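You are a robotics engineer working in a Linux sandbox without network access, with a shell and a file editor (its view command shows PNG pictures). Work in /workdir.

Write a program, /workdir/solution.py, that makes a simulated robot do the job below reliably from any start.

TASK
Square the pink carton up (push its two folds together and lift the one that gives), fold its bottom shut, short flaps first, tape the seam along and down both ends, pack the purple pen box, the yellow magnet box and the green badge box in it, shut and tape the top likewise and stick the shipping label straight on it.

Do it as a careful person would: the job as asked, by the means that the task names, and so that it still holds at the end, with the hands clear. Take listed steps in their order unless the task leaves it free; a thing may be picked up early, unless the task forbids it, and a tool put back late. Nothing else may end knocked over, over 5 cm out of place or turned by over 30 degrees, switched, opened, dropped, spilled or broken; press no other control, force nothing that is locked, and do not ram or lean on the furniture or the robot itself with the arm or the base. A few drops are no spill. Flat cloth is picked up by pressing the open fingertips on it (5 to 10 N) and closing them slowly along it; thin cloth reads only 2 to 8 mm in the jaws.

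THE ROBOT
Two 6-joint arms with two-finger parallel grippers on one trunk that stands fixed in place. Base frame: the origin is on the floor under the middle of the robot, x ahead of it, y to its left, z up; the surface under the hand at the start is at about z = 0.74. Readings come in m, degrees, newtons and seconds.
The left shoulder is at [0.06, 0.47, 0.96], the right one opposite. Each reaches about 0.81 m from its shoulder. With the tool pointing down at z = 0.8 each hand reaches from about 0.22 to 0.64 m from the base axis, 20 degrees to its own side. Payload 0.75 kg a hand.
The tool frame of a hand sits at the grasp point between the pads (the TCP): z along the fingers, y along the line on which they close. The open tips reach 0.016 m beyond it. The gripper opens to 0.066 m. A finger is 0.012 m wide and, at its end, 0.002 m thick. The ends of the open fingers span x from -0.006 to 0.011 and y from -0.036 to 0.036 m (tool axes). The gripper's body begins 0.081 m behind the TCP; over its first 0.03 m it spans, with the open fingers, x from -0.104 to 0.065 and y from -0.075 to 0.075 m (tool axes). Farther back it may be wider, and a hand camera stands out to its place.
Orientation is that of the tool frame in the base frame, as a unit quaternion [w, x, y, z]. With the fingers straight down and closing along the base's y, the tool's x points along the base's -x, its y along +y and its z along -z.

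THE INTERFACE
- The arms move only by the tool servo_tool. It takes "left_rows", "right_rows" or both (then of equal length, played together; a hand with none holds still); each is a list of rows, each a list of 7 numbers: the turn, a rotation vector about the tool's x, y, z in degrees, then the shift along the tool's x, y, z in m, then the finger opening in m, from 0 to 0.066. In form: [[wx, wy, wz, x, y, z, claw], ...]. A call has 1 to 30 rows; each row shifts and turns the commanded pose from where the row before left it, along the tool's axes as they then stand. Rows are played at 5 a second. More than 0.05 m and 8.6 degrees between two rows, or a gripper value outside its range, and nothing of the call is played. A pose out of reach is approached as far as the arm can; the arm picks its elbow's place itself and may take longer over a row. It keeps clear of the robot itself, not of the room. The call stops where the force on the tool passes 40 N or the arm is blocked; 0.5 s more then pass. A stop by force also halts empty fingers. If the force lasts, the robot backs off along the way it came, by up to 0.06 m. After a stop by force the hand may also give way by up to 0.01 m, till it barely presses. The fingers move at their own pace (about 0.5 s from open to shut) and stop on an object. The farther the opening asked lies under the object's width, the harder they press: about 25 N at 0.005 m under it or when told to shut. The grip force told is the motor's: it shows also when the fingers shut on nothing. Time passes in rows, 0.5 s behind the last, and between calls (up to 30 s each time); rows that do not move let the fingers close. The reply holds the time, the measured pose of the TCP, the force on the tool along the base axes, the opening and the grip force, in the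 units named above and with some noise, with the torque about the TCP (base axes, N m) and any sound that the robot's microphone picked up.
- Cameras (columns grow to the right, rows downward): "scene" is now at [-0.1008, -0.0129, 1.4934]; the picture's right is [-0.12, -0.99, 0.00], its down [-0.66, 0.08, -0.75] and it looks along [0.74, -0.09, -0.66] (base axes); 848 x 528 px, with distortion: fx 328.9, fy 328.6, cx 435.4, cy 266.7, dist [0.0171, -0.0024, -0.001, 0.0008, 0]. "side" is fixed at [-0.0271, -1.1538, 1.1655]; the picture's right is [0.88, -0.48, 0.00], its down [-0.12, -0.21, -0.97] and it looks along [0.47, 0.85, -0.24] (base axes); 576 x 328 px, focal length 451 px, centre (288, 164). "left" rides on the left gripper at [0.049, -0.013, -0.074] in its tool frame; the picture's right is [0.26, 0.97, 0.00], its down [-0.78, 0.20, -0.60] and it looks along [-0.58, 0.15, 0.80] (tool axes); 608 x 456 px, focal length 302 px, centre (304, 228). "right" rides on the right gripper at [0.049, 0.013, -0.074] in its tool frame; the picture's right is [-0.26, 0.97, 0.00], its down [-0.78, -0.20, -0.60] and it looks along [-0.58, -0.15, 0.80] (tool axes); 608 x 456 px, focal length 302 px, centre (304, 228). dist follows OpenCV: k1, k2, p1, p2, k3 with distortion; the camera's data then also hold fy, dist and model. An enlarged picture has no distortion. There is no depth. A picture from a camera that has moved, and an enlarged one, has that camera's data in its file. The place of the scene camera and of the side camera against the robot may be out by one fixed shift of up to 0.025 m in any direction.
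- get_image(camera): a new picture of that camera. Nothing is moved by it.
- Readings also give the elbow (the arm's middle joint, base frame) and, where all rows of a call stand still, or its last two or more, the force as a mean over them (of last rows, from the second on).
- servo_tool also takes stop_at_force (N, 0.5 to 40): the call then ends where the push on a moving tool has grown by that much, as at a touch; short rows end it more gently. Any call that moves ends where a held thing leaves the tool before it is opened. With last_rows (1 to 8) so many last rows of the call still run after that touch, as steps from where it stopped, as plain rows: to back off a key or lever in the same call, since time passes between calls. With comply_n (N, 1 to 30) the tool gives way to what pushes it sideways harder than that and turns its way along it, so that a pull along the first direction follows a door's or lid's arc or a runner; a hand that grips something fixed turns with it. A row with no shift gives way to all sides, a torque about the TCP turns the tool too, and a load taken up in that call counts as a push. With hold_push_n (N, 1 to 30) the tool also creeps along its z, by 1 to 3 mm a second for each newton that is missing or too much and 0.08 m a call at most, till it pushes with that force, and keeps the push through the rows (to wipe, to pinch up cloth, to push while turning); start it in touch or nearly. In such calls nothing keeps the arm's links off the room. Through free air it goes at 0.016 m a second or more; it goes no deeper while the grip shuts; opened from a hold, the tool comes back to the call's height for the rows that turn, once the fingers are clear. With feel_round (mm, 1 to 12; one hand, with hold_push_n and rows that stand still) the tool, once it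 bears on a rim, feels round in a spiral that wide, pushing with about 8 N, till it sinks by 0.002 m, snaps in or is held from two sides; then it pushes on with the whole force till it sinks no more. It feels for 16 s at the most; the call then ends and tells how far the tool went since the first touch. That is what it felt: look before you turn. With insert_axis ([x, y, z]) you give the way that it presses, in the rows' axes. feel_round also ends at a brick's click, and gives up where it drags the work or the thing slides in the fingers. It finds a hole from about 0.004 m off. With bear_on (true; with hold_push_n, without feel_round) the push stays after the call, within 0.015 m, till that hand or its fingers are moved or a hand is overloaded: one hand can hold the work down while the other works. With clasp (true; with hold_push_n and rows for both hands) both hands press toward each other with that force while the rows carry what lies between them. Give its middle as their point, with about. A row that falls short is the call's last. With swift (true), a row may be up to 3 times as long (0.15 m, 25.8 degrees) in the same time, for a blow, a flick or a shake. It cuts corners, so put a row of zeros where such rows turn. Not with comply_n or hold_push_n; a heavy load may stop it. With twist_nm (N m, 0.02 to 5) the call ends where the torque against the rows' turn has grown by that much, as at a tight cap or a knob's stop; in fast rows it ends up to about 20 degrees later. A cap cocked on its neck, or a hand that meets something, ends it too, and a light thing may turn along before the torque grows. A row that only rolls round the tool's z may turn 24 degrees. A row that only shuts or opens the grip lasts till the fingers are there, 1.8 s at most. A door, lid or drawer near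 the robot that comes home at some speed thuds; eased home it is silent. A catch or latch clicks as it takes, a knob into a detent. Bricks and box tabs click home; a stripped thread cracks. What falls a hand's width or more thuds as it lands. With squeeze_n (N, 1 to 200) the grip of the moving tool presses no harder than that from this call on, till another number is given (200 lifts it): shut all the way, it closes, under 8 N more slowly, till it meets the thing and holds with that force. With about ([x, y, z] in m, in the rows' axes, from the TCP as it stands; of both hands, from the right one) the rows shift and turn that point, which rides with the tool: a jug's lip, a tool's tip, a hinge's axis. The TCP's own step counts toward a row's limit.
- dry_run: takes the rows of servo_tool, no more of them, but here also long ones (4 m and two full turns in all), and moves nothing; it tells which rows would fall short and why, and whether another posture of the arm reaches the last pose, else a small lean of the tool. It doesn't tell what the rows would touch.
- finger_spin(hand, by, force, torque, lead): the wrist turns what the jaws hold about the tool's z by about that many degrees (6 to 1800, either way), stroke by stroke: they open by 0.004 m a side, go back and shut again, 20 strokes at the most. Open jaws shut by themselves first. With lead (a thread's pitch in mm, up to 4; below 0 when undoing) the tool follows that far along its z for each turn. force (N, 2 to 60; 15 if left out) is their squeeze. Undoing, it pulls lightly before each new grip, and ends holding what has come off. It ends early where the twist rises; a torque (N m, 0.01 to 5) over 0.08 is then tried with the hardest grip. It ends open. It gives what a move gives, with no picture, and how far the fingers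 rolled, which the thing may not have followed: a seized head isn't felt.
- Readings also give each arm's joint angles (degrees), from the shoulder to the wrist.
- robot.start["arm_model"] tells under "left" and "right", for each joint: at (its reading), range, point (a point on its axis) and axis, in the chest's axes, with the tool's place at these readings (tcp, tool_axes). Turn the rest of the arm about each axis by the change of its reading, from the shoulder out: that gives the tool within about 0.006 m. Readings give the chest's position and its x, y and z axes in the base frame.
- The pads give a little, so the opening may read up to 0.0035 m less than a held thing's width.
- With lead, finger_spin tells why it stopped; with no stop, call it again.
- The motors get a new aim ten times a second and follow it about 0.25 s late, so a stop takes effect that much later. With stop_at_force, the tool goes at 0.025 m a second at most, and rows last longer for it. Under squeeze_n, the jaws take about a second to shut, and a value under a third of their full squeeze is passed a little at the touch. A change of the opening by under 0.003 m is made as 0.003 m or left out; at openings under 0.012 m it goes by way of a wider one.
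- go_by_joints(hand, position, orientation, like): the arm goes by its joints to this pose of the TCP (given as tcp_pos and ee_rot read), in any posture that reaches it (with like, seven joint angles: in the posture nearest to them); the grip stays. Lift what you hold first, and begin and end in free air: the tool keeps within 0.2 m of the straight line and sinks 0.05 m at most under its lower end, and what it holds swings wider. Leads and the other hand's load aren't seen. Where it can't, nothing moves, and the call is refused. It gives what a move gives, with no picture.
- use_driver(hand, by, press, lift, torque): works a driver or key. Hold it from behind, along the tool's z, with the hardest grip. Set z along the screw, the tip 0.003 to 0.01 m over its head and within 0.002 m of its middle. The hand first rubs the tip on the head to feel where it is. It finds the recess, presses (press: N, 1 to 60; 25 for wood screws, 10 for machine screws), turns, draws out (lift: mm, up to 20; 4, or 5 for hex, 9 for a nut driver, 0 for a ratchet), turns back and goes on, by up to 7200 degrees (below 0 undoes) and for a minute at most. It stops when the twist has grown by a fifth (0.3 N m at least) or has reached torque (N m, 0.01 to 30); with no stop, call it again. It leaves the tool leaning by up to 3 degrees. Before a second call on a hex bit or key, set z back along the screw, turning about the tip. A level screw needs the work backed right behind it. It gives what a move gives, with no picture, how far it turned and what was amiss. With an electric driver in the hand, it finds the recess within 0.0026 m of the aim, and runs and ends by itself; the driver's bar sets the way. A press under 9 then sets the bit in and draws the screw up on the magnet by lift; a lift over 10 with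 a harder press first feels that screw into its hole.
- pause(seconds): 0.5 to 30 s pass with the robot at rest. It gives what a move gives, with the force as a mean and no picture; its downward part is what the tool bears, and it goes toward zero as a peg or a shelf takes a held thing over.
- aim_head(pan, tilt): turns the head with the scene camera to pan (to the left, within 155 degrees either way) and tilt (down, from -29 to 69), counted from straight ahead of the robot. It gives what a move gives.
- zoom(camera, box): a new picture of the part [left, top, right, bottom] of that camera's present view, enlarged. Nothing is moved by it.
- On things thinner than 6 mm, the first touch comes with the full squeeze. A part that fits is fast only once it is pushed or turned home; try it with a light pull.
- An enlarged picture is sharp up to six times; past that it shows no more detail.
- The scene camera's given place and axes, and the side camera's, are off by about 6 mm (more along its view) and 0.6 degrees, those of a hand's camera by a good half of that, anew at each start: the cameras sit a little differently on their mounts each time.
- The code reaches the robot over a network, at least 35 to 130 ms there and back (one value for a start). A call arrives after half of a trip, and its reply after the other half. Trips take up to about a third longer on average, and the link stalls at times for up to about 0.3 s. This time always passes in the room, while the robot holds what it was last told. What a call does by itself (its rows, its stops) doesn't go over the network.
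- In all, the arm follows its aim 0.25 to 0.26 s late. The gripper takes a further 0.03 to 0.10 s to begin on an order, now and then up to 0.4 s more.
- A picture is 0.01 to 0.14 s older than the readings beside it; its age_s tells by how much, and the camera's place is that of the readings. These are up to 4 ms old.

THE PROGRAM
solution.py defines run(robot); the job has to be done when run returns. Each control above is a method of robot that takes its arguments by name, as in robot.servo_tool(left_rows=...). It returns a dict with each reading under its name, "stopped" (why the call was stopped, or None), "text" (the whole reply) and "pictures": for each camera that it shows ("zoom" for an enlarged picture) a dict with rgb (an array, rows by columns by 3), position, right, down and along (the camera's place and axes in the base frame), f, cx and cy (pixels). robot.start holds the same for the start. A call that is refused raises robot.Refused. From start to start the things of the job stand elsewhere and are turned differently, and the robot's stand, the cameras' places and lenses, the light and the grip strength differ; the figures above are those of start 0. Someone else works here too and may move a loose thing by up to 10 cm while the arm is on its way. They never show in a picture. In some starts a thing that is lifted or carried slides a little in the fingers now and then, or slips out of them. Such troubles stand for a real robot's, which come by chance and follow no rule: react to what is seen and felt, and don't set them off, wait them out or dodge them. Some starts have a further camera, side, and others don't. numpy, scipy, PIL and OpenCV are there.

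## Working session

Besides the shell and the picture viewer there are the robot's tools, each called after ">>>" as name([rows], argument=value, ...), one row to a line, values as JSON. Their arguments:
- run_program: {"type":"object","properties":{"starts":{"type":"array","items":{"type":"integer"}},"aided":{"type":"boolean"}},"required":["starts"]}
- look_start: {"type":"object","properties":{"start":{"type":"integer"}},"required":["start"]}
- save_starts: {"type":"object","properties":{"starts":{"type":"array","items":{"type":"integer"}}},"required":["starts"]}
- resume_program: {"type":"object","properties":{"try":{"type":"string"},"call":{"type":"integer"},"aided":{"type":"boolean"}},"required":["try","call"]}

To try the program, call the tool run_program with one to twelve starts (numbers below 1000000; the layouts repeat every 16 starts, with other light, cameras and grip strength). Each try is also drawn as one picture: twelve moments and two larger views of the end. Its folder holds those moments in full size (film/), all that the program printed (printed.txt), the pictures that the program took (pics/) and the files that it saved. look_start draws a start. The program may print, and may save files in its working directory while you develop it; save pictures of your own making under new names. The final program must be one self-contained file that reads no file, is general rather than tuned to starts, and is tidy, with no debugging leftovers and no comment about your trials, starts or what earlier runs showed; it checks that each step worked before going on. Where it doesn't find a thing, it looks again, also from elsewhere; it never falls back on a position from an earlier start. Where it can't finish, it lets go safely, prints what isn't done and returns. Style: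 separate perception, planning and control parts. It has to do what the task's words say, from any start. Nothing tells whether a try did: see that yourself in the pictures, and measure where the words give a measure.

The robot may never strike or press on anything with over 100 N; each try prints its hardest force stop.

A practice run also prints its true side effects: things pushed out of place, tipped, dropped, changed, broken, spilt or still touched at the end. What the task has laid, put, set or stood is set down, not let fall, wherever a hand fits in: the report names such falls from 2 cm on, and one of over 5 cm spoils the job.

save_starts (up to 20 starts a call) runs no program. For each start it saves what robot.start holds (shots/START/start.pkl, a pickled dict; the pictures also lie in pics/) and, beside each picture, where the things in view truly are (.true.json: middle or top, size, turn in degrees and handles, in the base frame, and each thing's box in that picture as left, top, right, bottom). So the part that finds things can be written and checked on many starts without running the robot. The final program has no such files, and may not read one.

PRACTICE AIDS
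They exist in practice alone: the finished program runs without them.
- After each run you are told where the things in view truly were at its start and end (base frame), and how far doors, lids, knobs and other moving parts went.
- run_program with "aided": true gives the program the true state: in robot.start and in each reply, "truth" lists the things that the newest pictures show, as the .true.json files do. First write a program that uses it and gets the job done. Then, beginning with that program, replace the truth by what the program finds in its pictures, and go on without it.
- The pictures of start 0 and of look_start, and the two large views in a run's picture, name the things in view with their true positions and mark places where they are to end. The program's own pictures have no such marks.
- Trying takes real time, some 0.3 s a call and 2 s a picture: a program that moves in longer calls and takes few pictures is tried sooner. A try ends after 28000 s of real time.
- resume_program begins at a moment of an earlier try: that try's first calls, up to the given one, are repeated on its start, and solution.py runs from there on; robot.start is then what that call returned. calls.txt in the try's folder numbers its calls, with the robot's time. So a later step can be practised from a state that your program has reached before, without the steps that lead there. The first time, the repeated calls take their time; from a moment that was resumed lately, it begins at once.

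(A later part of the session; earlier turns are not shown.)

```bash
cd /workdir; cat dev/core.py
```

```text
from collections import namedtuple

import cv2
import numpy as np
from scipy.spatial.transform import Rotation

X, Y, Z = np.eye(3)
HANDS = {'left': 1, 'right': -1}
OPEN, SHUT, TIP = 0.066, 0.0, 0.016


class Trouble(Exception):
    """A step did not work, and the job cannot go on."""


# ---------------------------------------------------------------- geometry

def unit(v):
    v = np.asarray(v, float)
    return v / np.linalg.norm(v)


def rot(axis, degrees):
    x, y, z = unit(axis)
    k = np.array([[0, -z, y], [z, 0, -x], [-y, x, 0]])
    a = np.radians(degrees)
    return np.eye(3) + np.sin(a) * k + (1 - np.cos(a)) * k @ k


def sind(a):
    return np.sin(np.radians(a))


def cosd(a):
    return np.cos(np.radians(a))


def wrap(a, period=360):
    return (a + period / 2) % period - period / 2


def heading(v):
    return np.degrees(np.arctan2(v[1], v[0]))


def along(degrees):
    return np.array([cosd(degrees), sind(degrees), 0])


def rotvec(R):
    return Rotation.from_matrix(R).as_rotvec(degrees=True)


def turned(v):
    return Rotation.from_rotvec(v, degrees=True).as_matrix()


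def angle_between(A, B):
    return np.linalg.norm(rotvec(A.T @ B))


def slerp(A, B, t):
    return A @ turned(rotvec(A.T @ B) * t)


def frame(z, x=None, y=None):
    """Tool axes with the fingers along z, and x or y as near to the given direction as may be."""
    z = unit(z)
    x = np.cross(y, z) if x is None else np.asarray(x, float)
    x = unit(x - z * (x @ z))
    return np.column_stack([x, np.cross(z, x), z])


def leaning(direction, lean):
    """Tool axes with the fingers lean degrees from straight down toward direction, the hand's camera below."""
    return frame(direction * sind(lean) - Z * cosd(lean), x=-direction * cosd(lean) - Z * sind(lean))


# -------------------------------------------------------------- kinematics

UPPER_ARM, FOREARM, WRIST, ELBOW_BEND = 0.3059, 0.300, 0.1997, 11.27
JOINT_RANGE = np.array([[-175, 175], [-104, 70], [25, 178], [-175, 175], [-105, 126], [-175, 175]], float)
JOINT_STIFFNESS = np.array([45, 250, 230, 35, 70, 35])     # N m per radian
JOINT_LAG = np.array([0.25, 0.5, 0.45, 0.25, 0.25, 0.25])  # degrees by which friction holds a joint back
LINK_WEIGHTS = (7.5, 4.0, 1.8)                             # N at the elbow, the wrist and the TCP


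def shoulder(hand):
    return np.array([0.06, 0.47 * HANDS[hand], 0.96])


def chain(hand, q):
    """The joints' axes, a point on each, and the pose of the TCP."""
    s, base = HANDS[hand], shoulder(hand)
    waist = rot(Z, -s * q[0])
    elbow = base + waist @ rot(Y, q[1] + ELBOW_BEND) @ Z * UPPER_ARM
    arm = waist @ rot(Y, q[1] + q[2])
    wrist = elbow + arm @ Z * FOREARM
    rolled = arm @ rot(Z, -s * q[3])
    R = rolled @ rot(Y, q[4]) @ rot(Z, -s * q[5])
    axes = np.array([-s * Z, waist @ Y, waist @ Y, -s * arm @ Z, rolled @ Y, -s * R @ Z])
    return axes, np.array([base, base, elbow, wrist, wrist, wrist]), wrist + R @ Z * WRIST, R


def forward(hand, q):
    return chain(hand, q)[2:]


def inverse(hand, p, R, near):
    """The joint angles for a pose, with the wrist turned most like in near; None if it is out of reach."""
    s = HANDS[hand]
    w = p - R @ Z * WRIST - shoulder(hand)
    d = np.linalg.norm(w)
    if not 0.05 < d < UPPER_ARM + FOREARM:
        return None
    upper = np.degrees(np.arccos((UPPER_ARM ** 2 + d * d - FOREARM ** 2) / (2 * UPPER_ARM * d)))
    lower = np.degrees(np.arccos((FOREARM ** 2 + d * d - UPPER_ARM ** 2) / (2 * FOREARM * d)))
    slope = np.degrees(np.arccos(w[2] / d))
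    arm = [-s * heading(w), slope - upper - ELBOW_BEND, upper + lower + ELBOW_BEND]
    M = (rot(Z, heading(w)) @ rot(Y, slope + lower)).T @ R
    bend, first, last = np.degrees(np.arccos(np.clip(M[2, 2], -1, 1))), heading(M[:, 2]), heading([-M[2, 0], M[2, 1]])
    options = [np.array(arm + [wrap(-s * (first + flip)), sign * bend, wrap(-s * (last + flip))])
               for flip, sign in ((0, 1), (180, -1))]
    return min(options, key=lambda q: np.abs(q - near)[3:].sum())


def joint_room(q):
    """Degrees left to the nearest end of a joint's range."""
    return -90.0 if q is None else np.minimum(q - JOINT_RANGE[:, 0], JOINT_RANGE[:, 1] - q).min()


def give(hand, q, loads):
    """Degrees by which the joints yield to the arm's weight and to loads: (point in the tool's axes, force)."""
    axes, points, p, R = chain(hand, q)
    forces = [(at, -weight * Z, joints) for at, weight, joints in zip((points[2], points[3], p), LINK_WEIGHTS, (2, 3, 6))]
    forces += [(p + R @ at, force, 6) for at, force in loads]
    torque = sum((axes * np.cross(at - points, force)).sum(1) * (np.arange(6) < joints) for at, force, joints in forces)
    return np.degrees(torque / JOINT_STIFFNESS)


# ------------------------------------------------------------- arm control

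Way = namedtuple('Way', 'p R grip push', defaults=(None, None, None, None))
Way.__doc__ = """Where the TCP is to be, the opening, and the force to be put on what it touches; None keeps a value."""


class Arm:
    """What one arm has been told, and how its soft joints are allowed for."""

    def __init__(self, hand, reading):
        self.hand = hand
        self.read(reading)
        self.grip = OPEN
        self.contact = Z * TIP
        self.load = []
        self.restart()

    def read(self, reading):
        w, x, y, z = reading[self.hand + '_ee_rot']
        self.p = np.array(reading[self.hand + '_tcp_pos'])
        self.R = Rotation.from_quat([x, y, z, w]).as_matrix()
        self.q = np.array(reading[self.hand + '_joint angles'])[[0, 1, 3, 4, 5, 6]]
        self.gap = reading[self.hand + '_finger_gap']
        self.force = np.array(reading.get(self.hand + '_mean force', reading[self.hand + '_force']))

    def restart(self):
        """Take the pose that is read for the commanded one, as the robot does at the start and after a stop."""
        self.aim = (self.p, self.R)
        self.way = Way(self.p, self.R, self.grip, np.zeros(3))
        self.joints, self.drag, self.trim = self.q, np.zeros(6), np.zeros(6)

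    @property
    def tip(self):
        return self.p + self.R @ self.contact

    def aim_at(self, way):
        """The pose to command so that the arm comes to rest at way."""
        q = inverse(self.hand, way.p, way.R, self.joints)
        if joint_room(q) < 0:
            raise Trouble(f'the {self.hand} arm does not reach {np.round(way.p, 3)}')
        self.drag = np.clip(self.drag + (q - self.joints) / 0.4, -1, 1)
        self.joints, self.way = q, way
        wanted = q - give(self.hand, q, self.load + [(self.contact, -way.push)]) + self.drag * JOINT_LAG + self.trim
        return forward(self.hand, np.clip(wanted, JOINT_RANGE[:, 0] - [0, 0, 8, 0, 0, 0], JOINT_RANGE[:, 1]))


def filled(way, before):
    return Way(*(old if new is None else new for new, old in zip(Way(*way), before)))


def between(a, b, t):
    return Way(a.p + (b.p - a.p) * t, slerp(a.R, b.R, t), b.grip, a.push + (np.asarray(b.push) - a.push) * t)


class Arms:
    """Moves both arms through poses in the base frame."""

    ROW_TIME, ROWS_A_CALL, ROW_SHIFT, ROW_TURN = 0.2, 30, 0.048, 8.3

    def __init__(self, robot):
        self.robot = robot
        self.arm = {hand: Arm(hand, robot.start) for hand in HANDS}
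        self.sounds = ''

    def __getitem__(self, hand):
        return self.arm[hand]

    def call(self, name, **arguments):
        reply = getattr(self.robot, name)(**arguments)
        if 'left_tcp_pos' in reply:
            for arm in self.arm.values():
                arm.read(reply)
        self.sounds += ''.join(line for line in reply['text'].split('\n') if line.startswith('heard'))
        if reply.get('stopped'):
            for arm in self.arm.values():
                arm.restart()
        return reply

    def jump(self, hand, p, R, like):
        """Go by the joints, through free air, to the posture most like the given one."""
        arm = self[hand]
        arm.joints, arm.trim = inverse(hand, p, R, np.array(like, float)), np.zeros(6)
        if arm.joints is None:
            raise Trouble(f'the {hand} arm does not reach {np.round(p, 3)}')
        arm.drag = np.sign(arm.joints - arm.q)
        arm.aim = arm.aim_at(Way(p, R, arm.grip, np.zeros(3)))
        x, y, z, w = Rotation.from_matrix(arm.aim[1]).as_quat().tolist()
        reply = self.call('go_by_joints', hand=hand, position=arm.aim[0].tolist(), orientation=[w, x, y, z],
                          like=np.insert(arm.joints, 2, 0).tolist())
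        return not reply['stopped']

    def move(self, speed=0.15, turn=38, rest=1, options=None, **ways):
        """Take each named hand through its list of ways, both in step. False if the robot stopped on the way."""
        ways = {hand: w if isinstance(w, list) else [w] for hand, w in ways.items()}
        aims = {hand: [] for hand in ways}
        for k in range(max(map(len, ways.values()))):
            legs = {hand: (self[hand].way, filled(w[min(k, len(w) - 1)], self[hand].way)) for hand, w in ways.items()}
            seconds = max(max(np.linalg.norm(b.p - a.p) / speed, angle_between(a.R, b.R) / turn,
                              np.linalg.norm(b.push - a.push) / 10) for a, b in legs.values())
            steps = max(1, int(np.ceil(seconds / self.ROW_TIME - 1e-6)))
            for i in range(1, steps + 1):
                for hand, (a, b) in legs.items():
                    aims[hand].append((*self[hand].aim_at(between(a, b, i / steps)), b.grip))
        return self.play({hand: a + a[-1:] * rest for hand, a in aims.items()}, options or {})

    def play(self, aims, options):
        rows = {hand: [] for hand in aims}
        for targets in zip(*aims.values()):
            pairs = [(self[hand], target) for hand, target in zip(aims, targets)]
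            parts = int(np.ceil(max(max(np.linalg.norm(p - arm.aim[0]) / self.ROW_SHIFT,
                                        angle_between(arm.aim[1], R) / self.ROW_TURN, 1) for arm, (p, R, _) in pairs)))
            for arm, (p, R, grip) in pairs:
                (p0, R0), step = arm.aim, rotvec(arm.aim[1].T @ R) / parts
                rows[arm.hand] += [[*step.tolist(), *((R0 @ turned(step * i)).T @ (p - p0) / parts).tolist(), float(grip)]
                                   for i in range(parts)]
                arm.aim, arm.grip = (p, R), grip
        for first in range(0, len(next(iter(rows.values()))), self.ROWS_A_CALL):
            batch = {hand + '_rows': r[first:first + self.ROWS_A_CALL] for hand, r in rows.items()}
            if self.call('servo_tool', **batch, **options)['stopped']:
                return False
        return True

    def settle(self, *hands):
        """In free air: take up what is left between the wanted and the read pose."""
        for hand in hands:
            self[hand].trim += np.clip(self[hand].joints - self[hand].q, -3, 3) * 0.8
        return self.move(**{hand: Way() for hand in hands})

    def shift(self, hand, by, **how):
        return self.move(**{hand: Way(self[hand].way.p + by)}, **how)

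    def fingers(self, hand, opening, squeeze=200):
        return self.move(**{hand: Way(grip=opening)}, rest=0, options={'squeeze_n': squeeze})
```

```bash
cd /workdir; cat dev/vision.py; cat tmp/cal_poses.py; cat tmp/t44.py
```

```text
from plan import *

from scipy.optimize import least_squares

# -------------------------------------------------------------- perception

COLOURS = {'pink': (350, 21, 0.17), 'purple': (269, 24, 0.22), 'yellow': (48, 9, 0.3), 'green': (116, 30, 0.22),
           'orange': (28, 10, 0.35), 'teal': (182, 18, 0.25)}    # hue, its spread, least saturation


class View:
    """A picture with its colours balanced, and the camera that took it."""

    def __init__(self, picture, white, correction=np.zeros(6)):
        self.position = picture['position'] + correction[:3]
        self.axes = turned(correction[3:]) @ np.array([picture['right'], picture['down'], picture['along']])
        self.f, self.centre = picture['f'], np.array([picture['cx'], picture['cy']])
        self.rgb = cv2.GaussianBlur(picture['rgb'].astype(np.float32), (0, 0), 1.0) / np.float32(white)
        hue, saturation, self.value = cv2.split(cv2.cvtColor(self.rgb, cv2.COLOR_RGB2HSV))
        self.masks = {name: (np.abs(wrap(hue - middle)) < spread) & (saturation > least) & (saturation * self.value > 0.06)
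                      for name, (middle, spread, least) in COLOURS.items()}
        coloured = np.any(list(self.masks.values()), axis=0)
        self.dark = (self.value < 0.45) & ~coloured
        self.plain = ~coloured & ~self.dark

    def project(self, points):
        local = (np.asarray(points) - self.position) @ self.axes.T
        return self.centre + self.f * local[..., :2] / np.maximum(local[..., 2:], 0.02)

    def on_level(self, pixels, z):
        """Where the pixels' rays meet the height z."""
        rays = np.c_[(np.asarray(pixels) - self.centre) / self.f, np.ones(len(pixels))] @ self.axes
        return self.position + rays * (z - self.position[2]) / np.minimum(rays[:, 2:], -1e-3)

    def pixel_size(self, point):
        return (point - self.position) @ self.axes[2] / self.f

    def cover(self, solids):
        """The pixels that convex solids take up."""
        canvas = np.zeros(self.value.shape, np.uint8)
        for points in solids:
            cv2.fillConvexPoly(canvas, cv2.convexHull(np.int32(self.project(points) * 16)), 1, shift=4)
        return canvas

    def layer(self, colour):
        """Where a colour is seen, and where it would be seen: nothing dark or of another colour is in the way."""
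        return self.masks[colour], self.masks[colour] | self.plain


def blobs(mask, least=30):
    """The outlines of a mask's parts, the largest first."""
    outlines = cv2.findContours(np.uint8(mask), cv2.RETR_EXTERNAL, cv2.CHAIN_APPROX_NONE)[0]
    return sorted((o[:, 0] for o in outlines if cv2.contourArea(o) > least), key=cv2.contourArea, reverse=True)


def filled_in(outline, shape):
    return cv2.fillConvexPoly(np.zeros(shape, np.uint8), cv2.convexHull(outline), 1) > 0


def rectangle(points):
    """The smallest rectangle round points on one level, with u along its longer side, and its sides."""
    middle, sides, angle = cv2.minAreaRect(np.float32(points[:, :2]))
    return Place(np.r_[middle, points[0, 2]], wrap(angle + 90 * (sides[1] > sides[0]), 180)), sorted(sides, reverse=True)


def fit(view, layers, model, guess, spread, grains):
    """Make the outlines of model(values), a list of solids for each layer, match the picture, from coarse to fine.

    Gives the values, and the share of the model's visible area that does not match.
    """
    guess, spread = np.array(guess, float), np.array(spread, float)
    corners = np.vstack(sum(model(guess), []))
    size, pixels = view.pixel_size(corners.mean(0)), view.project(corners)
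    low = np.maximum(pixels.min(0) - 4 * grains[0] / size, 0).astype(int)
    high = np.maximum(pixels.max(0) + 4 * grains[0] / size, low + 1).astype(int)
    window = np.s_[low[1]:high[1], low[0]:high[0]]
    seen, known = (np.float32([layer[k][window] for layer in layers]) for k in (0, 1))
    if min(seen.shape[1:]) * size < 2 * grains[0]:
        return guess, 1.0

    def drawn(x):
        return np.float32([view.cover(solids)[window] for solids in model(guess + x * spread)]) * known

    def residuals(x, grain):
        scale = min(1, size / grain)
        small = [cv2.GaussianBlur(cv2.resize(image, None, fx=scale, fy=scale, interpolation=cv2.INTER_AREA), (0, 0), 1)
                 for image in drawn(x) - seen]
        return np.r_[np.ravel(small) * (grain / 0.002) ** 1.5, x]

    x = np.zeros(len(guess))
    reach = [np.abs(view.project(np.vstack(sum(model(guess + step), []))) - pixels).max() * size for step in np.diag(spread / 10)]
    for grain in grains:
        steps = np.diag(np.minimum(0.05 * grain / np.maximum(reach, 1e-6), 1))
        now = residuals(x, grain)
        for _ in range(8):
            slopes = np.array([(residuals(x + step, grain) - residuals(x - step, grain)) / (2 * step.sum()) for step in steps])
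            change = -np.linalg.solve(slopes @ slopes.T, slopes @ now)
            trials = [(x + change * share, residuals(x + change * share, grain)) for share in (0.4, 1, 2)]
            best, after = min(trials, key=lambda trial: trial[1] @ trial[1])
            if after @ after > 0.998 * (now @ now):
                break
            x, now = best, after
    model_area = drawn(x)
    return guess + x * spread, np.abs(model_area - seen).sum() / max(model_area.sum(), 1)


# the things' shapes as lists of convex solids

def block(middle, axes, size):
    return np.array([middle + axes @ (np.array([x, y, z]) * size / 2) for x in (-1, 1) for y in (-1, 1) for z in (-1, 1)])


def drum(middle, axes, radius, length):
    return np.array([middle + axes @ (along(angle) * radius + Z * z) for angle in range(0, 360, 15) for z in (-length / 2, length / 2)])


def carton_faces(eye, middle, u, v, shear, flaps, others):
    """The faces that a tube turns to the eye: its flaps at one end stand at the given angles, the others all alike."""
    across, axis, faces = u * cosd(shear) + v * sind(shear), np.cross(u, v), []
    normal = np.cross(across, axis)
    walls = {'left': (across * WIDTH, v, u, LENGTH, LONG_HINGE), 'right': (-across * WIDTH, -v, u, LENGTH, LONG_HINGE),
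             'far': (u * LENGTH, normal, across, WIDTH, SHORT_HINGE), 'near': (-u * LENGTH, -normal, across, WIDTH, SHORT_HINGE)}

    def face(start, way, out, edge):
        start = start + out * np.sign((eye - start) @ out) * CARD / 2
        faces.append(np.array([start - edge, start + edge, start + edge + way, start - edge + way]))

    for name, (offset, out, side, length, hinge) in walls.items():
        centre = middle + (offset + out * CARD) / 2
        face(centre - axis * hinge, axis * 2 * hinge, out, side * length / 2)
        for end, angle in ((axis, flaps.get(name, 0)), (-axis, others)):
            face(centre + end * hinge, (end * cosd(angle) - out * sind(angle)) * FLAP, out * cosd(angle) + end * sind(angle), side * (length / 2 - 0.002))
    return faces


def gun_solids(roller, axes):
    """The orange parts, roll and tape, and the teal ones, hub and handle."""
    roll = roller + axes @ [-0.107, 0.0615, 0]
    web = np.vstack([drum(roller, axes, ROLLER, 0.048), block(roll + axes @ [-0.009, -0.051, 0], axes, np.array([0, 0, 0.048]))])
    return [[drum(roll, axes, 0.054, 0.048), web],
            [drum(roll, axes, 0.036, 0.05), block(roller + axes @ [-0.235, 0.033, 0], axes, np.array([0.12, 0.024, 0.036]))]]


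# finding things in a view

def find_fingertips(view, tip, R):
    """The pixel of the shut fingers' point."""
    start, end = view.project([tip - R @ Z * 0.03, tip])
    way, size = unit(end - start), view.pixel_size(tip)
    hand = blobs(cv2.morphologyEx(np.uint8(view.dark), cv2.MORPH_OPEN, np.ones((5, 5))))
    if not hand:
        return None
    outline = hand[0][np.linalg.norm(hand[0] - end, axis=1) * size < 0.06]
    if not len(outline):
        return None
    ahead = outline @ way * size
    point = outline[ahead > ahead.max() - 0.003]
    return point.mean(0) + way * 0.001 / size if np.ptp(point, axis=0).max() * size < 0.014 else None


def camera_correction(sightings):
    """The shift and the turn of the camera that bring fingertips, as read, onto their pixels; and what each is still off."""
    def misses(correction):
        result = []
        for view, tip, pixel in sightings:
            local = turned(correction[3:]) @ view.axes @ (tip - view.position - correction[:3])
            result.append(local[:2] - (pixel - view.centre) / view.f * local[2])
        return np.array(result)

    def residuals(correction):
        off = misses(correction).ravel() / 0.004
        return np.r_[off / (1 + off ** 2 / 4) ** 0.25, correction / ([0.015] * 3 + [0.5] * 3)]

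    correction = least_squares(residuals, np.zeros(6), x_scale=[0.01] * 3 + [1] * 3).x
    return correction, np.linalg.norm(misses(correction), axis=1)
import sys; sys.path.insert(0,'/workdir/dev')
from plan import *
EYE=np.array([-.11,0,1.49])
# x,y,z,heading,lean,flip
POSES={'left':[(.40,.32,.85,180,20,0),(.33,.12,.85,-130,25,0),(.42,.0,.85,-90,35,0),(.38,.04,.99,-75,75,0),(.43,-.01,.96,-112,85,0),(.30,-.10,.94,-25,88,0),(.46,.2,.92,-10,88,0),(.34,-.06,.93,-50,72,0),
               (.36,.2,.86,90,35,0),(.5,.05,.92,-70,65,0),(.32,.3,.93,-70,80,0),(.36,.0,.86,-110,50,0),(.44,.25,.85,-100,35,1),(.3,.05,1.0,-95,45,0)],
       'right':[(.42,-.38,.86,100,30,0),(.46,-.46,.87,150,20,1),(.40,-.28,.90,-100,35,0),(.42,-.17,.98,108,75,0),(.33,-.2,.98,67,85,0),(.5,-.2,1.05,67,88,1),(.33,-.1,1.0,67,88,1),(.42,-.2,.86,140,25,0),
               (.34,-.25,.86,70,60,0),(.52,-.3,.87,90,45,0),(.35,-.38,.94,15,88,0),(.42,-.2,.95,67,88,1),(.38,-.15,.86,100,50,0),(.3,-.2,1.02,100,40,0)]}
def way(hand,x,y,z,h,l,flip):
    P=np.array([x,y,z]); d=leaning(along(h),l)[:,2]; best=None
    for sign in (1,-1):
        R=frame(d,x=sign*(P-EYE)); w=tips(P,R,SHUT); q=inverse(hand,w.p,R,np.array([0,0,90,0,60,0]))
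        if q is None: continue
        qs=[q,np.r_[q[:3],wrap(q[3]+180),-q[4],wrap(q[5]+180)]]; q=[k for k in qs if (k[4]<0)==bool(flip)][0]
        c=min(joint_room(q),10)+(sign<0)
        if best is None or c>best[0]: best=c,w,q,sign
    return best[1:]
if __name__=='__main__':
    for h in POSES:
        for p in POSES[h]:
            try:
                w,q,sg=way(h,*p); print(h,p,sg,np.round(q),round(joint_room(q)),'ray %.0f'%np.degrees(np.arccos(w.R[:,2]@unit(w.p-EYE))))
            except TypeError: print(h,p,'none')
import sys,glob,pickle,time; sys.path.insert(0,'/workdir/dev')
from vision import *
np.set_printoptions(precision=1,suppress=True,linewidth=200)
for s in (1,3,13,14):
    D=[pickle.load(open(f,'rb')) for f in sorted(glob.glob(f'/workdir/runs/099_start{s}/v*.pkl'))]
    white,_=pickle.load(open(f'/workdir/runs/099_start{s}/cal.pkl','rb'))
    S=[]
    for k,d in enumerate([d for d in D if d['tag'].startswith('tip')]):
        h=d['tag'][4:]; P,R,q=d['arms'][h][:3]; v=View(d['pic'],white); tip=P+R@[.002,0,TIP]
        px=find_fingertips(v,tip,R)
        if px is not None and k not in (1,8,14,15) and not (k==5 and s<5): S.append((v,h,q,px,h[0]+str(k//2)))
        if s==1 and k<4: print('   fk-read',(forward(h,q)[0]-P)*1000,angle_between(forward(h,q)[1],R))
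    def miss(c,S):
        o=[]
        for v,h,q,px,n in S:
            P,R=forward(h,q+np.r_[c[6:11] if h=='left' else c[11:16],0]); l=turned(c[3:6])@v.axes@(P+R@[.002,0,TIP]-v.position-c[:3])
            o.append((px-v.centre)/v.f*l[2]-l[:2])
        return np.array(o)
    sig=np.array([.015]*3+[.5]*3+[.7,.7,.7,2,2]*2)
    f=lambda S: least_squares(lambda x:np.r_[miss(x*sig,S).ravel()/.0015,x],np.zeros(16)).x*sig
    c=f(S); print(s,c[:3]*1000,c[3:6],c[6:11],c[11:])
    print('  ',*['%s%s'%(a[4],np.round(m*1000).astype(int)) for a,m in sorted(zip(S,miss(c,S)),key=lambda o:o[0][4])])
    print('   loo',np.array([np.linalg.norm(miss(f(S[:i]+S[i+1:]),S[i:i+1])) for i in range(len(S))])*1000)
```

```bash
cd /workdir; cat dev/plan.py
```

```text
from core import *

# ------------------------------------------------------- the things' shapes

TABLE = 0.74
LENGTH, WIDTH, HEIGHT, FLAP, CARD = 0.24, 0.17, 0.101, 0.085, 0.004
SHORT_HINGE, LONG_HINGE = 0.0465, 0.0515     # from the carton's middle, along its tube
LID = LONG_HINGE + CARD / 2                  # the outside of the shut long flaps
ON_FLAPS, UPRIGHT = TABLE + FLAP + LONG_HINGE, TABLE + LID    # height of the carton's middle
ROLLER = 0.012
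BOXES = {'purple': (0.165, 0.036, 0.03), 'yellow': (0.075, 0.05, 0.032), 'green': (0.055, 0.05, 0.036)}
LABEL, FEEDER = (0.114, 0.076), (0.118, 0.12, 0.075)


class Place(namedtuple('Place', 'middle yaw')):
    """An upright frame: u along the thing, a across it to the left."""

    @property
    def u(self):
        return along(self.yaw)

    @property
    def a(self):
        return along(self.yaw + 90)

    def at(self, u=0.0, a=0.0, z=0.0):
        return self.middle + self.u * u + self.a * a + Z * z

    def toward(self, other, t):
        return Place(self.middle + (other.middle - self.middle) * t, self.yaw + wrap(other.yaw - self.yaw) * t)


# ---------------------------------------------------------------- planning

def tips(point, R, grip=None, push=(0, 0, 0)):
    """The way that puts the fingertips at point."""
    return Way(point - R @ Z * TIP, R, grip, np.array(push, float))


def follow(hand, q, ways):
    """The least room, in degrees, that the joints have along the ways when they begin at q."""
    room = joint_room(q)
    for a, b in zip(ways, ways[1:]):
        steps = 1 + int(max(np.linalg.norm(b.p - a.p) / 0.03, angle_between(a.R, b.R) / 10))
        for t in np.arange(1, steps + 1) / steps:
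            after = inverse(hand, a.p + (b.p - a.p) * t, slerp(a.R, b.R, t), q)
            if after is None:
                return -90.0
            room, q = min(room, joint_room(after), 45 - np.abs(after - q).max(), abs(after[4]) - 4), after
    return room


def best_posture(hand, ways):
    """The joints to begin with that leave most room along the ways, and that room."""
    q = inverse(hand, ways[0].p, ways[0].R, np.array([0, 0, 90, 0, 60, 0]))
    if q is None:
        return None, -90.0
    postures = (q, np.r_[q[:3], wrap(q[3] + 180), -q[4], wrap(q[5] + 180)])
    return max(((q, follow(hand, q, ways)) for q in postures), key=lambda result: min(result[1], 15) + (result[0][4] > 0))


def roomiest(hand, choices):
    """The first of the lists of ways that leaves the joints room enough, or else the one that leaves most."""
    return max(choices, key=lambda ways: min(best_posture(hand, ways)[1], 12))


def lifted(way, by):
    return Way(way.p + by, way.R, way.grip, np.zeros(3))


def flap_point(carton, inward, angle, radius, off=0.0):
    """A point off the outside of the upper flap that shuts toward inward, and the way to push it."""
    long = abs(inward @ carton.a) > 0.5
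    hinge = carton.at(z=LONG_HINGE if long else SHORT_HINGE) - inward * ((WIDTH if long else LENGTH) + CARD) / 2
    normal = inward * cosd(angle) - Z * sind(angle)
    return hinge + (Z * cosd(angle) + inward * sind(angle)) * radius - normal * off, normal


def outline(place, size, step=0.01):
    """Points round a thing's footprint."""
    us, across = (np.linspace(-s / 2, s / 2, int(s / step) + 2) for s in size[:2])
    return np.array([place.at(u, a) for u in us for a in across if u in us[[0, -1]] or a in across[[0, -1]]])


def distance_to(points, place, size):
    """How far the nearest of the points lies from a thing's footprint."""
    local = np.abs((np.atleast_2d(points) - place.middle) @ np.array([place.u, place.a]).T) - np.array(size[:2]) / 2
    return np.linalg.norm(np.maximum(local, 0), axis=1).min()


def plan_box_grip(box, pitch, roll=0.0, above=0.0, grip=None):
    """The fingertips on both long sides of a box."""
    return tips(box.at(z=above), rot(box.u, roll) @ leaning(box.u, pitch), grip)


def choose_box_grip(box, size, others, pitch):
    """The box's frame turned to suit the left hand, and the hand's pitch and roll: as near to upright as it reaches."""
    best = None
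    for turn in range(0, 360, 90 if size[0] < OPEN - 0.01 else 180):
        place = Place(box.middle, wrap(box.yaw + turn))
        fingers = [place.at(u, a) for u in (-0.012, 0.012) for a in (-0.045, 0.045)]
        crowded = max(0, 0.015 - min(distance_to(fingers, *other) for other in others))
        for more in (0, 8, -8, 16, -16, 24, -24):
            for roll in (0, 5, -5, 10, -10):
                ways = [plan_box_grip(place, pitch + more, roll, above) for above in (0.07, 0)]
                cost = abs(more) + 3 * abs(roll) + abs(wrap(place.yaw + 30)) / 10 + 4000 * crowded + 15 * (turn % 180 > 0)
                if (best is None or cost < best[0]) and best_posture('left', ways)[1] > 8:
                    best = cost, place, pitch + more, roll
    if best is None:
        raise Trouble('a box is out of reach')
    return best[1:]


def plan_parking(box, size, others):
    """The nearest free place to the left of the work."""
    places = [Place(np.array([x, y, box.middle[2]]), -15) for x in (0.38, 0.42, 0.46, 0.5) for y in np.arange(0.27, 0.43, 0.025)]

    def cost(place):
        room = min(distance_to(outline(place, size), *other) for other in others)
        return np.linalg.norm(place.middle - box.middle) + 20 * max(0, 0.045 - room) + 5 * max(0, 0.36 - place.at(-size[0] / 2)[0])
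    return min(places, key=cost)


def plan_drag(flat, goal, hand):
    """A hand comes down on the flat carton, draws it to goal and rises again."""
    def ways(u, z, swing, lean):
        def on(place, above, push=(0, 0, 0)):
            return tips(place.at(u, 0, z + above), leaning(along(place.yaw + swing), lean), OPEN, push)
        pull = 3 * unit(goal.at(u) - flat.at(u)) - Z * 9
        return [on(flat, 0.09), on(flat, 0.015), on(flat, 0, -Z * 9), *(on(flat.toward(goal, t), 0, pull) for t in (0.1, 0.4, 0.7, 1)),
                on(goal, 0, -Z * 6), on(goal, 0.003), on(goal, 0.09)]
    if hand == 'right':
        return ways(0.2, 0.015, 90, 12)
    return roomiest(hand, (ways(-0.075, 0.011, swing, lean) for swing, lean in ((25, 30), (45, 33), (60, 36), (60, 42))))


def plan_fold(flat, hand, point, lean, push=(0, 0, 0)):
    """Both fingers of a hand against a fold, with the edge of their flanks at point."""
    s = HANDS[hand]
    R = frame(s * flat.u * sind(lean) - Z * cosd(lean), x=-flat.u)
    p = point - R @ fold_contact(hand)
    lowest = min((p + R @ [x, 0, TIP])[2] for x in (-0.005, 0.01))
    return Way(p + Z * max(0, TABLE - lowest), R, OPEN, np.array(push, float))


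def fold_contact(hand):
    """Where a fold meets the fingers' flanks, in the tool's axes."""
    return np.array([-0.005, 0, 0.013] if hand == 'left' else [0.011, 0, 0.008])


def plan_corner(flat, fold, angle, push):
    """The right hand's flanks over the corner that rises as the tube opens to angle from its left fold."""
    lean, up = np.interp(angle, (30, 75, 92), (4, -18, -38)), np.interp(angle, (30, 92), (0, 0.012))
    corner = fold + flat.u * (LENGTH + CARD) + (flat.u * cosd(angle) + Z * sind(angle)) * (WIDTH + CARD)
    way = plan_fold(flat, 'right', corner, lean, push)
    return way._replace(p=way.p - way.R @ [0.31 * up, 0, -up])


def plan_pinch(carton, hand, flare, lean, grip=None, out=0.0, force=0.0):
    """A hand round the edge of the long flap of its side, with the flap turned outward by flare."""
    s = HANDS[hand]
    point, normal = flap_point(carton, -s * carton.a, -flare, FLAP - 0.024)
    R = rot(carton.u, -s * (3 + 0.45 * min(flare, 20))) @ leaning(carton.u, lean)
    return tips(point - carton.u * 0.07 + carton.a * s * out, R, grip, -normal * force)


def plan_carry(carton, goal, hand, flare, bend):
    """A hand's ways to pinch its flap, to draw the carton to goal, and to bend the flap outward and let go."""
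    def stages(lean):
        take = plan_pinch(carton, hand, flare, lean)
        draw = [lifted(plan_pinch(carton.toward(goal, t), hand, flare, lean), Z * 0.004) for t in np.linspace(0, 1, 5)]
        bent = [plan_pinch(goal, hand, angle, lean, 0.03, 0.013, angle / 14) for angle in (25, 50) if bend]
        free = plan_pinch(goal, hand, 22 if bend else flare, lean, 0.05)
        return ([lifted(take, Z * 0.05)._replace(grip=OPEN), take], draw + [plan_pinch(goal, hand, flare, lean)],
                bent, [free, lifted(free, Z * 0.05)])
    return max(map(stages, (30, 34, 38, 42) if hand == 'left' else (-5, -15)), key=lambda s: best_posture(hand, sum(s, []))[1])


def plan_short_flap(carton, hand, last):
    """From outside the short flap at the hand's end to well past shut, with the fingers' ends square to it at first."""
    inward, ways = HANDS[hand] * carton.u, []
    for angle, radius, lean, swing, off, force in (
            (0, 0.066, 74, 0, 0.035, 0), (3, 0.066, 74, 0, 0.004, 1), (30, 0.064, 62, 0, 0.004, 3), (55, 0.058, 46, 0, 0.004, 4),
            (90, 0.05, 28, -10, 0.005, 4), (120, 0.047, 14, -20, 0.008, 4), (last, 0.047, 5, -20, 0.011, 4)):
        point, normal = flap_point(carton, inward, angle, radius, off)
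        ways.append(tips(point, leaning(rot(Z, swing) @ inward, lean), 0.025, normal * force))
    return ways


def plan_long_flap(carton, hand, stances):
    inward, ways = -HANDS[hand] * carton.a, []
    for angle, radius, lean, off, force in stances:
        point, normal = flap_point(carton, inward, angle, radius, off)
        swing = np.interp(angle, (30, 90), (4, 14)) if hand == 'left' else max(0, -22 - carton.yaw) + np.interp(angle, (0, 30, 55), (0, 4, 0))
        ways.append(tips(point - carton.u * (0.005 if hand == 'left' else 0.02), leaning(rot(Z, swing) @ inward, lean), 0.04, normal * force))
    return ways


def plan_hold(carton, stances):
    """The left hand's fingertips over the carton's top, leaning in from its near end or, swung round, from its side."""
    return [tips(carton.at(u, a, LID + z), leaning(along(carton.yaw - swing), lean), grip, -Z * force)
            for u, a, z, swing, lean, grip, force in stances]


def plan_wedge(carton):
    """The fingers' flanks lie over the near short flap's hinge, which keeps that flap down and the carton in place."""
    above, near, down = plan_hold(carton, [(-0.1, 0.028, z, 8, 58, 0.014, 0) for z in (0.1, 0.03)] + [(-0.093, 0.028, -0.002, 8, 58, 0.014, 0)])
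    return [above, near] + [down._replace(push=-Z * 9 - carton.u * 1.5 - carton.a * brace) for brace in (0, 1, 1.5, 1, 0)]


def plan_back_stop(carton):
    """Close to the left long flap's hinge the left hand takes up the push on the right one."""
    return plan_long_flap(carton, 'left', [(0, 0.1, 80, 0.075, 0), (0, 0.034, 86, 0.04, 0), (0, 0.034, 86, 0.012, 0.3)] + [
        (0, radius, 86, 0.006, force) for radius, force in ((0.031, 2.5), (0.03, 3.9), (0.03, 2.6), (0.03, 0.5))])


def plan_first_flap(carton):
    return plan_long_flap(carton, 'right', [(0, 0.1, 80, 0.075, 0), (0, 0.068, 88, 0.06, 0), (0, 0.068, 88, 0.04, 0), (0, 0.065, 84, 0.005, 2.5),
                                            (30, 0.062, 62, 0.005, 4.5), (55, 0.06, 45, 0.004, 4.5), (90, 0.058, 29, 0.003, 13)])


def plan_climb(carton):
    """From the wedge over the left long flap."""
    return plan_hold(carton, [(-0.105, 0.03, 0.04, 8, 52, 0.014, 0), (-0.11, 0.06, 0.115, 35, 34, 0.04, 0), (-0.03, 0.15, 0.115, 75, 55, 0.04, 0)])


def plan_second_flap(carton):
    return plan_long_flap(carton, 'left', [(0, 0.069, 86, 0.055, 0), (0, 0.069, 82, 0.006, 1.5), (30, 0.067, 65, 0.005, 4),
                                           (55, 0.063, 57, 0.005, 4.5), (90, 0.058, 52, 0.004, 7)])


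def plan_straddle(carton):
    """The left hand presses both long flaps down, a finger on each side of the seam."""
    return plan_long_flap(carton, 'left', [(60, 0.06, 55, 0.012, 0)]) + plan_hold(carton, [
        (-0.04, 0.06, 0.075, 60, 46, OPEN, 0), (-0.06, 0.035, 0.08, 35, 34, OPEN, 0), (-0.075, 0.01, 0.075, 10, 46, OPEN, 0),
        (-0.075, 0.006, 0.035, 10, 48, OPEN, 1), (-0.075, 0, 0.004, 10, 48, OPEN, 11)])


def plan_side_hold(carton):
    """The left hand keeps the carton in place, beside the tape's track."""
    return plan_hold(carton, [(-0.075, 0, 0.025, 10, 48, 0.02, 0), (-0.06, 0.066, 0.03, 35, 36, 0.012, 0),
                              (-0.01, 0.066, 0.025, 62, 48, 0.012, 0), (-0.01, 0.066, 0.003, 62, 48, 0.012, 13)])


def plan_clasp(middle, axis, half, turn, hand, tilt, force=0.0):
    """A hand on the wall that lies half from the middle along axis, rolled about the axis by turn."""
    inward = HANDS[hand] * axis
    R = rot(np.cross(Z, inward), tilt) @ rot(axis, turn) @ leaning(inward, 90)
    return tips(middle - inward * half, R, 0.05, inward * force)


def plan_stand_up(tube, goal):
    """The left hand pinches the lying tube's upper long flap, and swings the tube onto its top flaps."""
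    def ways(swing, side):
        def on(share, turn, bend, above=0.0, back=0.0, grip=None):
            place = tube.toward(goal, share)
            body, flap = rot(place.u, -turn), rot(place.u, bend - turn)
            height = TABLE + (LONG_HINGE + FLAP) * sind(turn) + (WIDTH / 2 + CARD) * cosd(turn)
            hinge = np.r_[place.middle[:2], height + above] + body @ (Z * (WIDTH + CARD) / 2 - place.a * LONG_HINGE)
            R = flap @ frame(along(place.yaw + 90 - swing), y=side * Z)
            return tips(hinge - place.u * 0.045 - flap @ place.a * (FLAP - 0.024) - R @ Z * back, R, grip)
        return [on(0, 0, -8, 0.06, 0.06, OPEN), on(0, 0, -5, 0, 0.05), on(0, 0, -4),
                on(0, 8, 0, 0.012), on(0.1, 28, 2, 0.02), on(0.3, 50, 2, 0.02), on(0.65, 70, 2, 0.02), on(1, 90, 2, 0.018),
                on(1, 90, 0, -0.002), on(1, 90, 0, grip=0.04), on(1, 90, 0, 0, 0.06)]
    return roomiest('left', (ways(swing, side) for swing in (15, 24, 32) for side in (1, -1)))


def plan_turn_over(carton, goal, hand):
    """Clasp the carton by its long walls, and turn it onto its bottom."""
    half, first, last = WIDTH / 2 + CARD, carton.at(z=-0.012), goal.at(z=0.012)
    high, turn = carton.toward(goal, 0.5), 180 if hand == 'left' else 155
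    high = Place(np.r_[high.middle[:2], 0.96], high.yaw)
    return [plan_clasp(*step[:4], hand, *step[4:]) for step in (
        (first + Z * 0.12, -carton.a, half + 0.06, turn, 15), (first, -carton.a, half + 0.025, turn, 10),
        (first, -carton.a, half, turn, 10, 6), (first + Z * 0.04, -carton.a, half, turn, 5, 6),
        *((high.middle, -high.a, half, turn - done, 0, 6) for done in (0, 60, 120, 180)),
        (last + Z * 0.025, -goal.a, half, turn - 180, 17, 6), (last, -goal.a, half, turn - 180, 20, 6),
        (last, -goal.a, half + 0.03, turn - 180, 20), (last + Z * 0.15, -goal.a, half + 0.07, turn - 180, 25))]


PACKING = {'purple': (-0.033, -0.04, 5, -22), 'yellow': (-0.056, 0.032, -7, 17), 'green': (0.018, 0.032, 12, 17)}


def plan_packing(carton, name, above, force=0.0):
    """The left hand with a box over its place in the carton, leaning so as to clear the flaps."""
    u, a, pitch, roll = PACKING[name]
    _, width, height = BOXES[name]
    rest = 2 * CARD - LID + (height * cosd(roll) + width * abs(sind(roll))) / 2
    u, pitch = np.interp(above, (0.02, 0.07), (u, u / 3)), np.interp(above, (0.02, 0.11), (pitch, max(pitch, 3)))
    roll = np.interp(above, (0.11, 0.21), (roll, min(roll, -8)))
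    return plan_box_grip(Place(carton.at(u, a, rest), carton.yaw), pitch, roll, above)._replace(push=-Z * force)


GUN_GRIP, GUN_MASS, GUN_WEIGHT = np.array([-0.2, 0.033, -0.004]), np.array([-0.12, 0.045, 0]), 4.5
GUN_FLEX = 8.5    # degrees by which the handle yields in the fingers, per N m
GRIP_AXES = frame([cosd(92), 0, -sind(92)], x=X)
Hold = namedtuple('Hold', 'roller axes')
Hold.__doc__ = """The gun's roller and its axes (x from the handle to the roller, y toward the blade) in the tool's axes."""


def plan_gun_lift(gun):
    """From above the lying gun to its handle, and on till it stands upright on its roller."""
    lying = rot(Z, gun.yaw)
    grip = Way(gun.middle + lying @ GUN_GRIP, lying @ rot(X, 8) @ GRIP_AXES, 0.05, np.zeros(3))
    end, raised = -Z * 0.026, []
    for roll, pitch, yaw, up in ((18, 10, -10, 0), (40, 16, -25, 0), (70, 24, -40, 0.001), (88, 30, -48, 0.003), (90, 35, -52, 0.07)):
        R = rot(Z, yaw) @ lying @ rot(Y, pitch) @ rot(X, roll)
        raised.append(Way(gun.middle + end + Z * (up + ROLLER * sind(roll)) + R @ (GUN_GRIP - end), R @ GRIP_AXES, SHUT, np.zeros(3)))
    return [lifted(grip, Z * 0.12), lifted(grip, Z * 0.035), grip], raised


def gun_flex(axes, push):
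    """The turn of the gun in the fingers, in its own axes, under its weight and a push of its roller."""
    torque = np.cross(GUN_MASS - GUN_GRIP, axes.T @ -Z * GUN_WEIGHT) + np.cross(-GUN_GRIP, axes.T @ -np.asarray(push, float))
    return rot(Z, GUN_FLEX * torque[2])


def gun_axes(travel, tilt):
    """The gun upright, its handle leaning by tilt toward the way of travel."""
    return frame(np.cross(Z, travel), x=-Z * cosd(tilt) - travel * sind(tilt))


def gun_way(hold, roller, travel, tilt, push=(0, 0, 0)):
    """The way that puts the gun's roller at a point."""
    axes = gun_axes(travel, tilt)
    R = axes @ gun_flex(axes, push).T @ hold.axes.T
    return Way(roller + axes @ GUN_GRIP - R @ (hold.roller + hold.axes @ GUN_GRIP), R, SHUT, np.array(push, float))


def gun_hold(p, R, roller, axes):
    """The hold on a gun that is seen at roller with axes, hanging free from a tool at p, R."""
    unloaded = axes @ gun_flex(axes, (0, 0, 0)).T
    return Hold(R.T @ (roller + (axes - unloaded) @ GUN_GRIP - p), R.T @ unloaded)


def held_gun(hold, p, R, push=(0, 0, 0)):
    """The roller and the axes of the gun in a tool at p, R."""
    unloaded = R @ hold.axes
    axes = unloaded @ gun_flex(unloaded, push)
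    return p + R @ hold.roller + (unloaded - axes) @ GUN_GRIP, axes


def plan_tape(carton, hold, u, z, tilt, along_push=0.0, down=0.0, a=0.0):
    return gun_way(hold, carton.at(u, a, LID + z), -carton.u, tilt, carton.u * along_push - Z * down)


def plan_label_grip(label, u, z, tilt, grip=None):
    """The left hand's fingertips above and under a label, u from its near end."""
    return tips(label.at(u - LABEL[0] / 2, 0, z), frame(label.u * cosd(tilt) - Z * sind(tilt), x=-label.a), grip)


def label_spot(carton):
    return Place(carton.at(0, -0.039, LID), carton.yaw)


def plan_laying(carton):
    """The drooping label's free end touches down first; then the hand sinks, lets go and draws back."""
    return [plan_label_grip(label_spot(carton), *stance) for stance in (
        (0.03, 0.15, 18), (0.03, 0.08, 18), (0.03, 0.056, 18), (0.02, 0.035, 22), (0.015, 0.012, 28),
        (0.015, 0.016, 28, 0.016), (-0.03, 0.025, 28), (-0.05, 0.12, 35))]


def plan_smoothing(label, u, above, force=0.0):
    return tips(label.at(u, 0, above), leaning(label.u, -15), 0.045, -Z * force)
```

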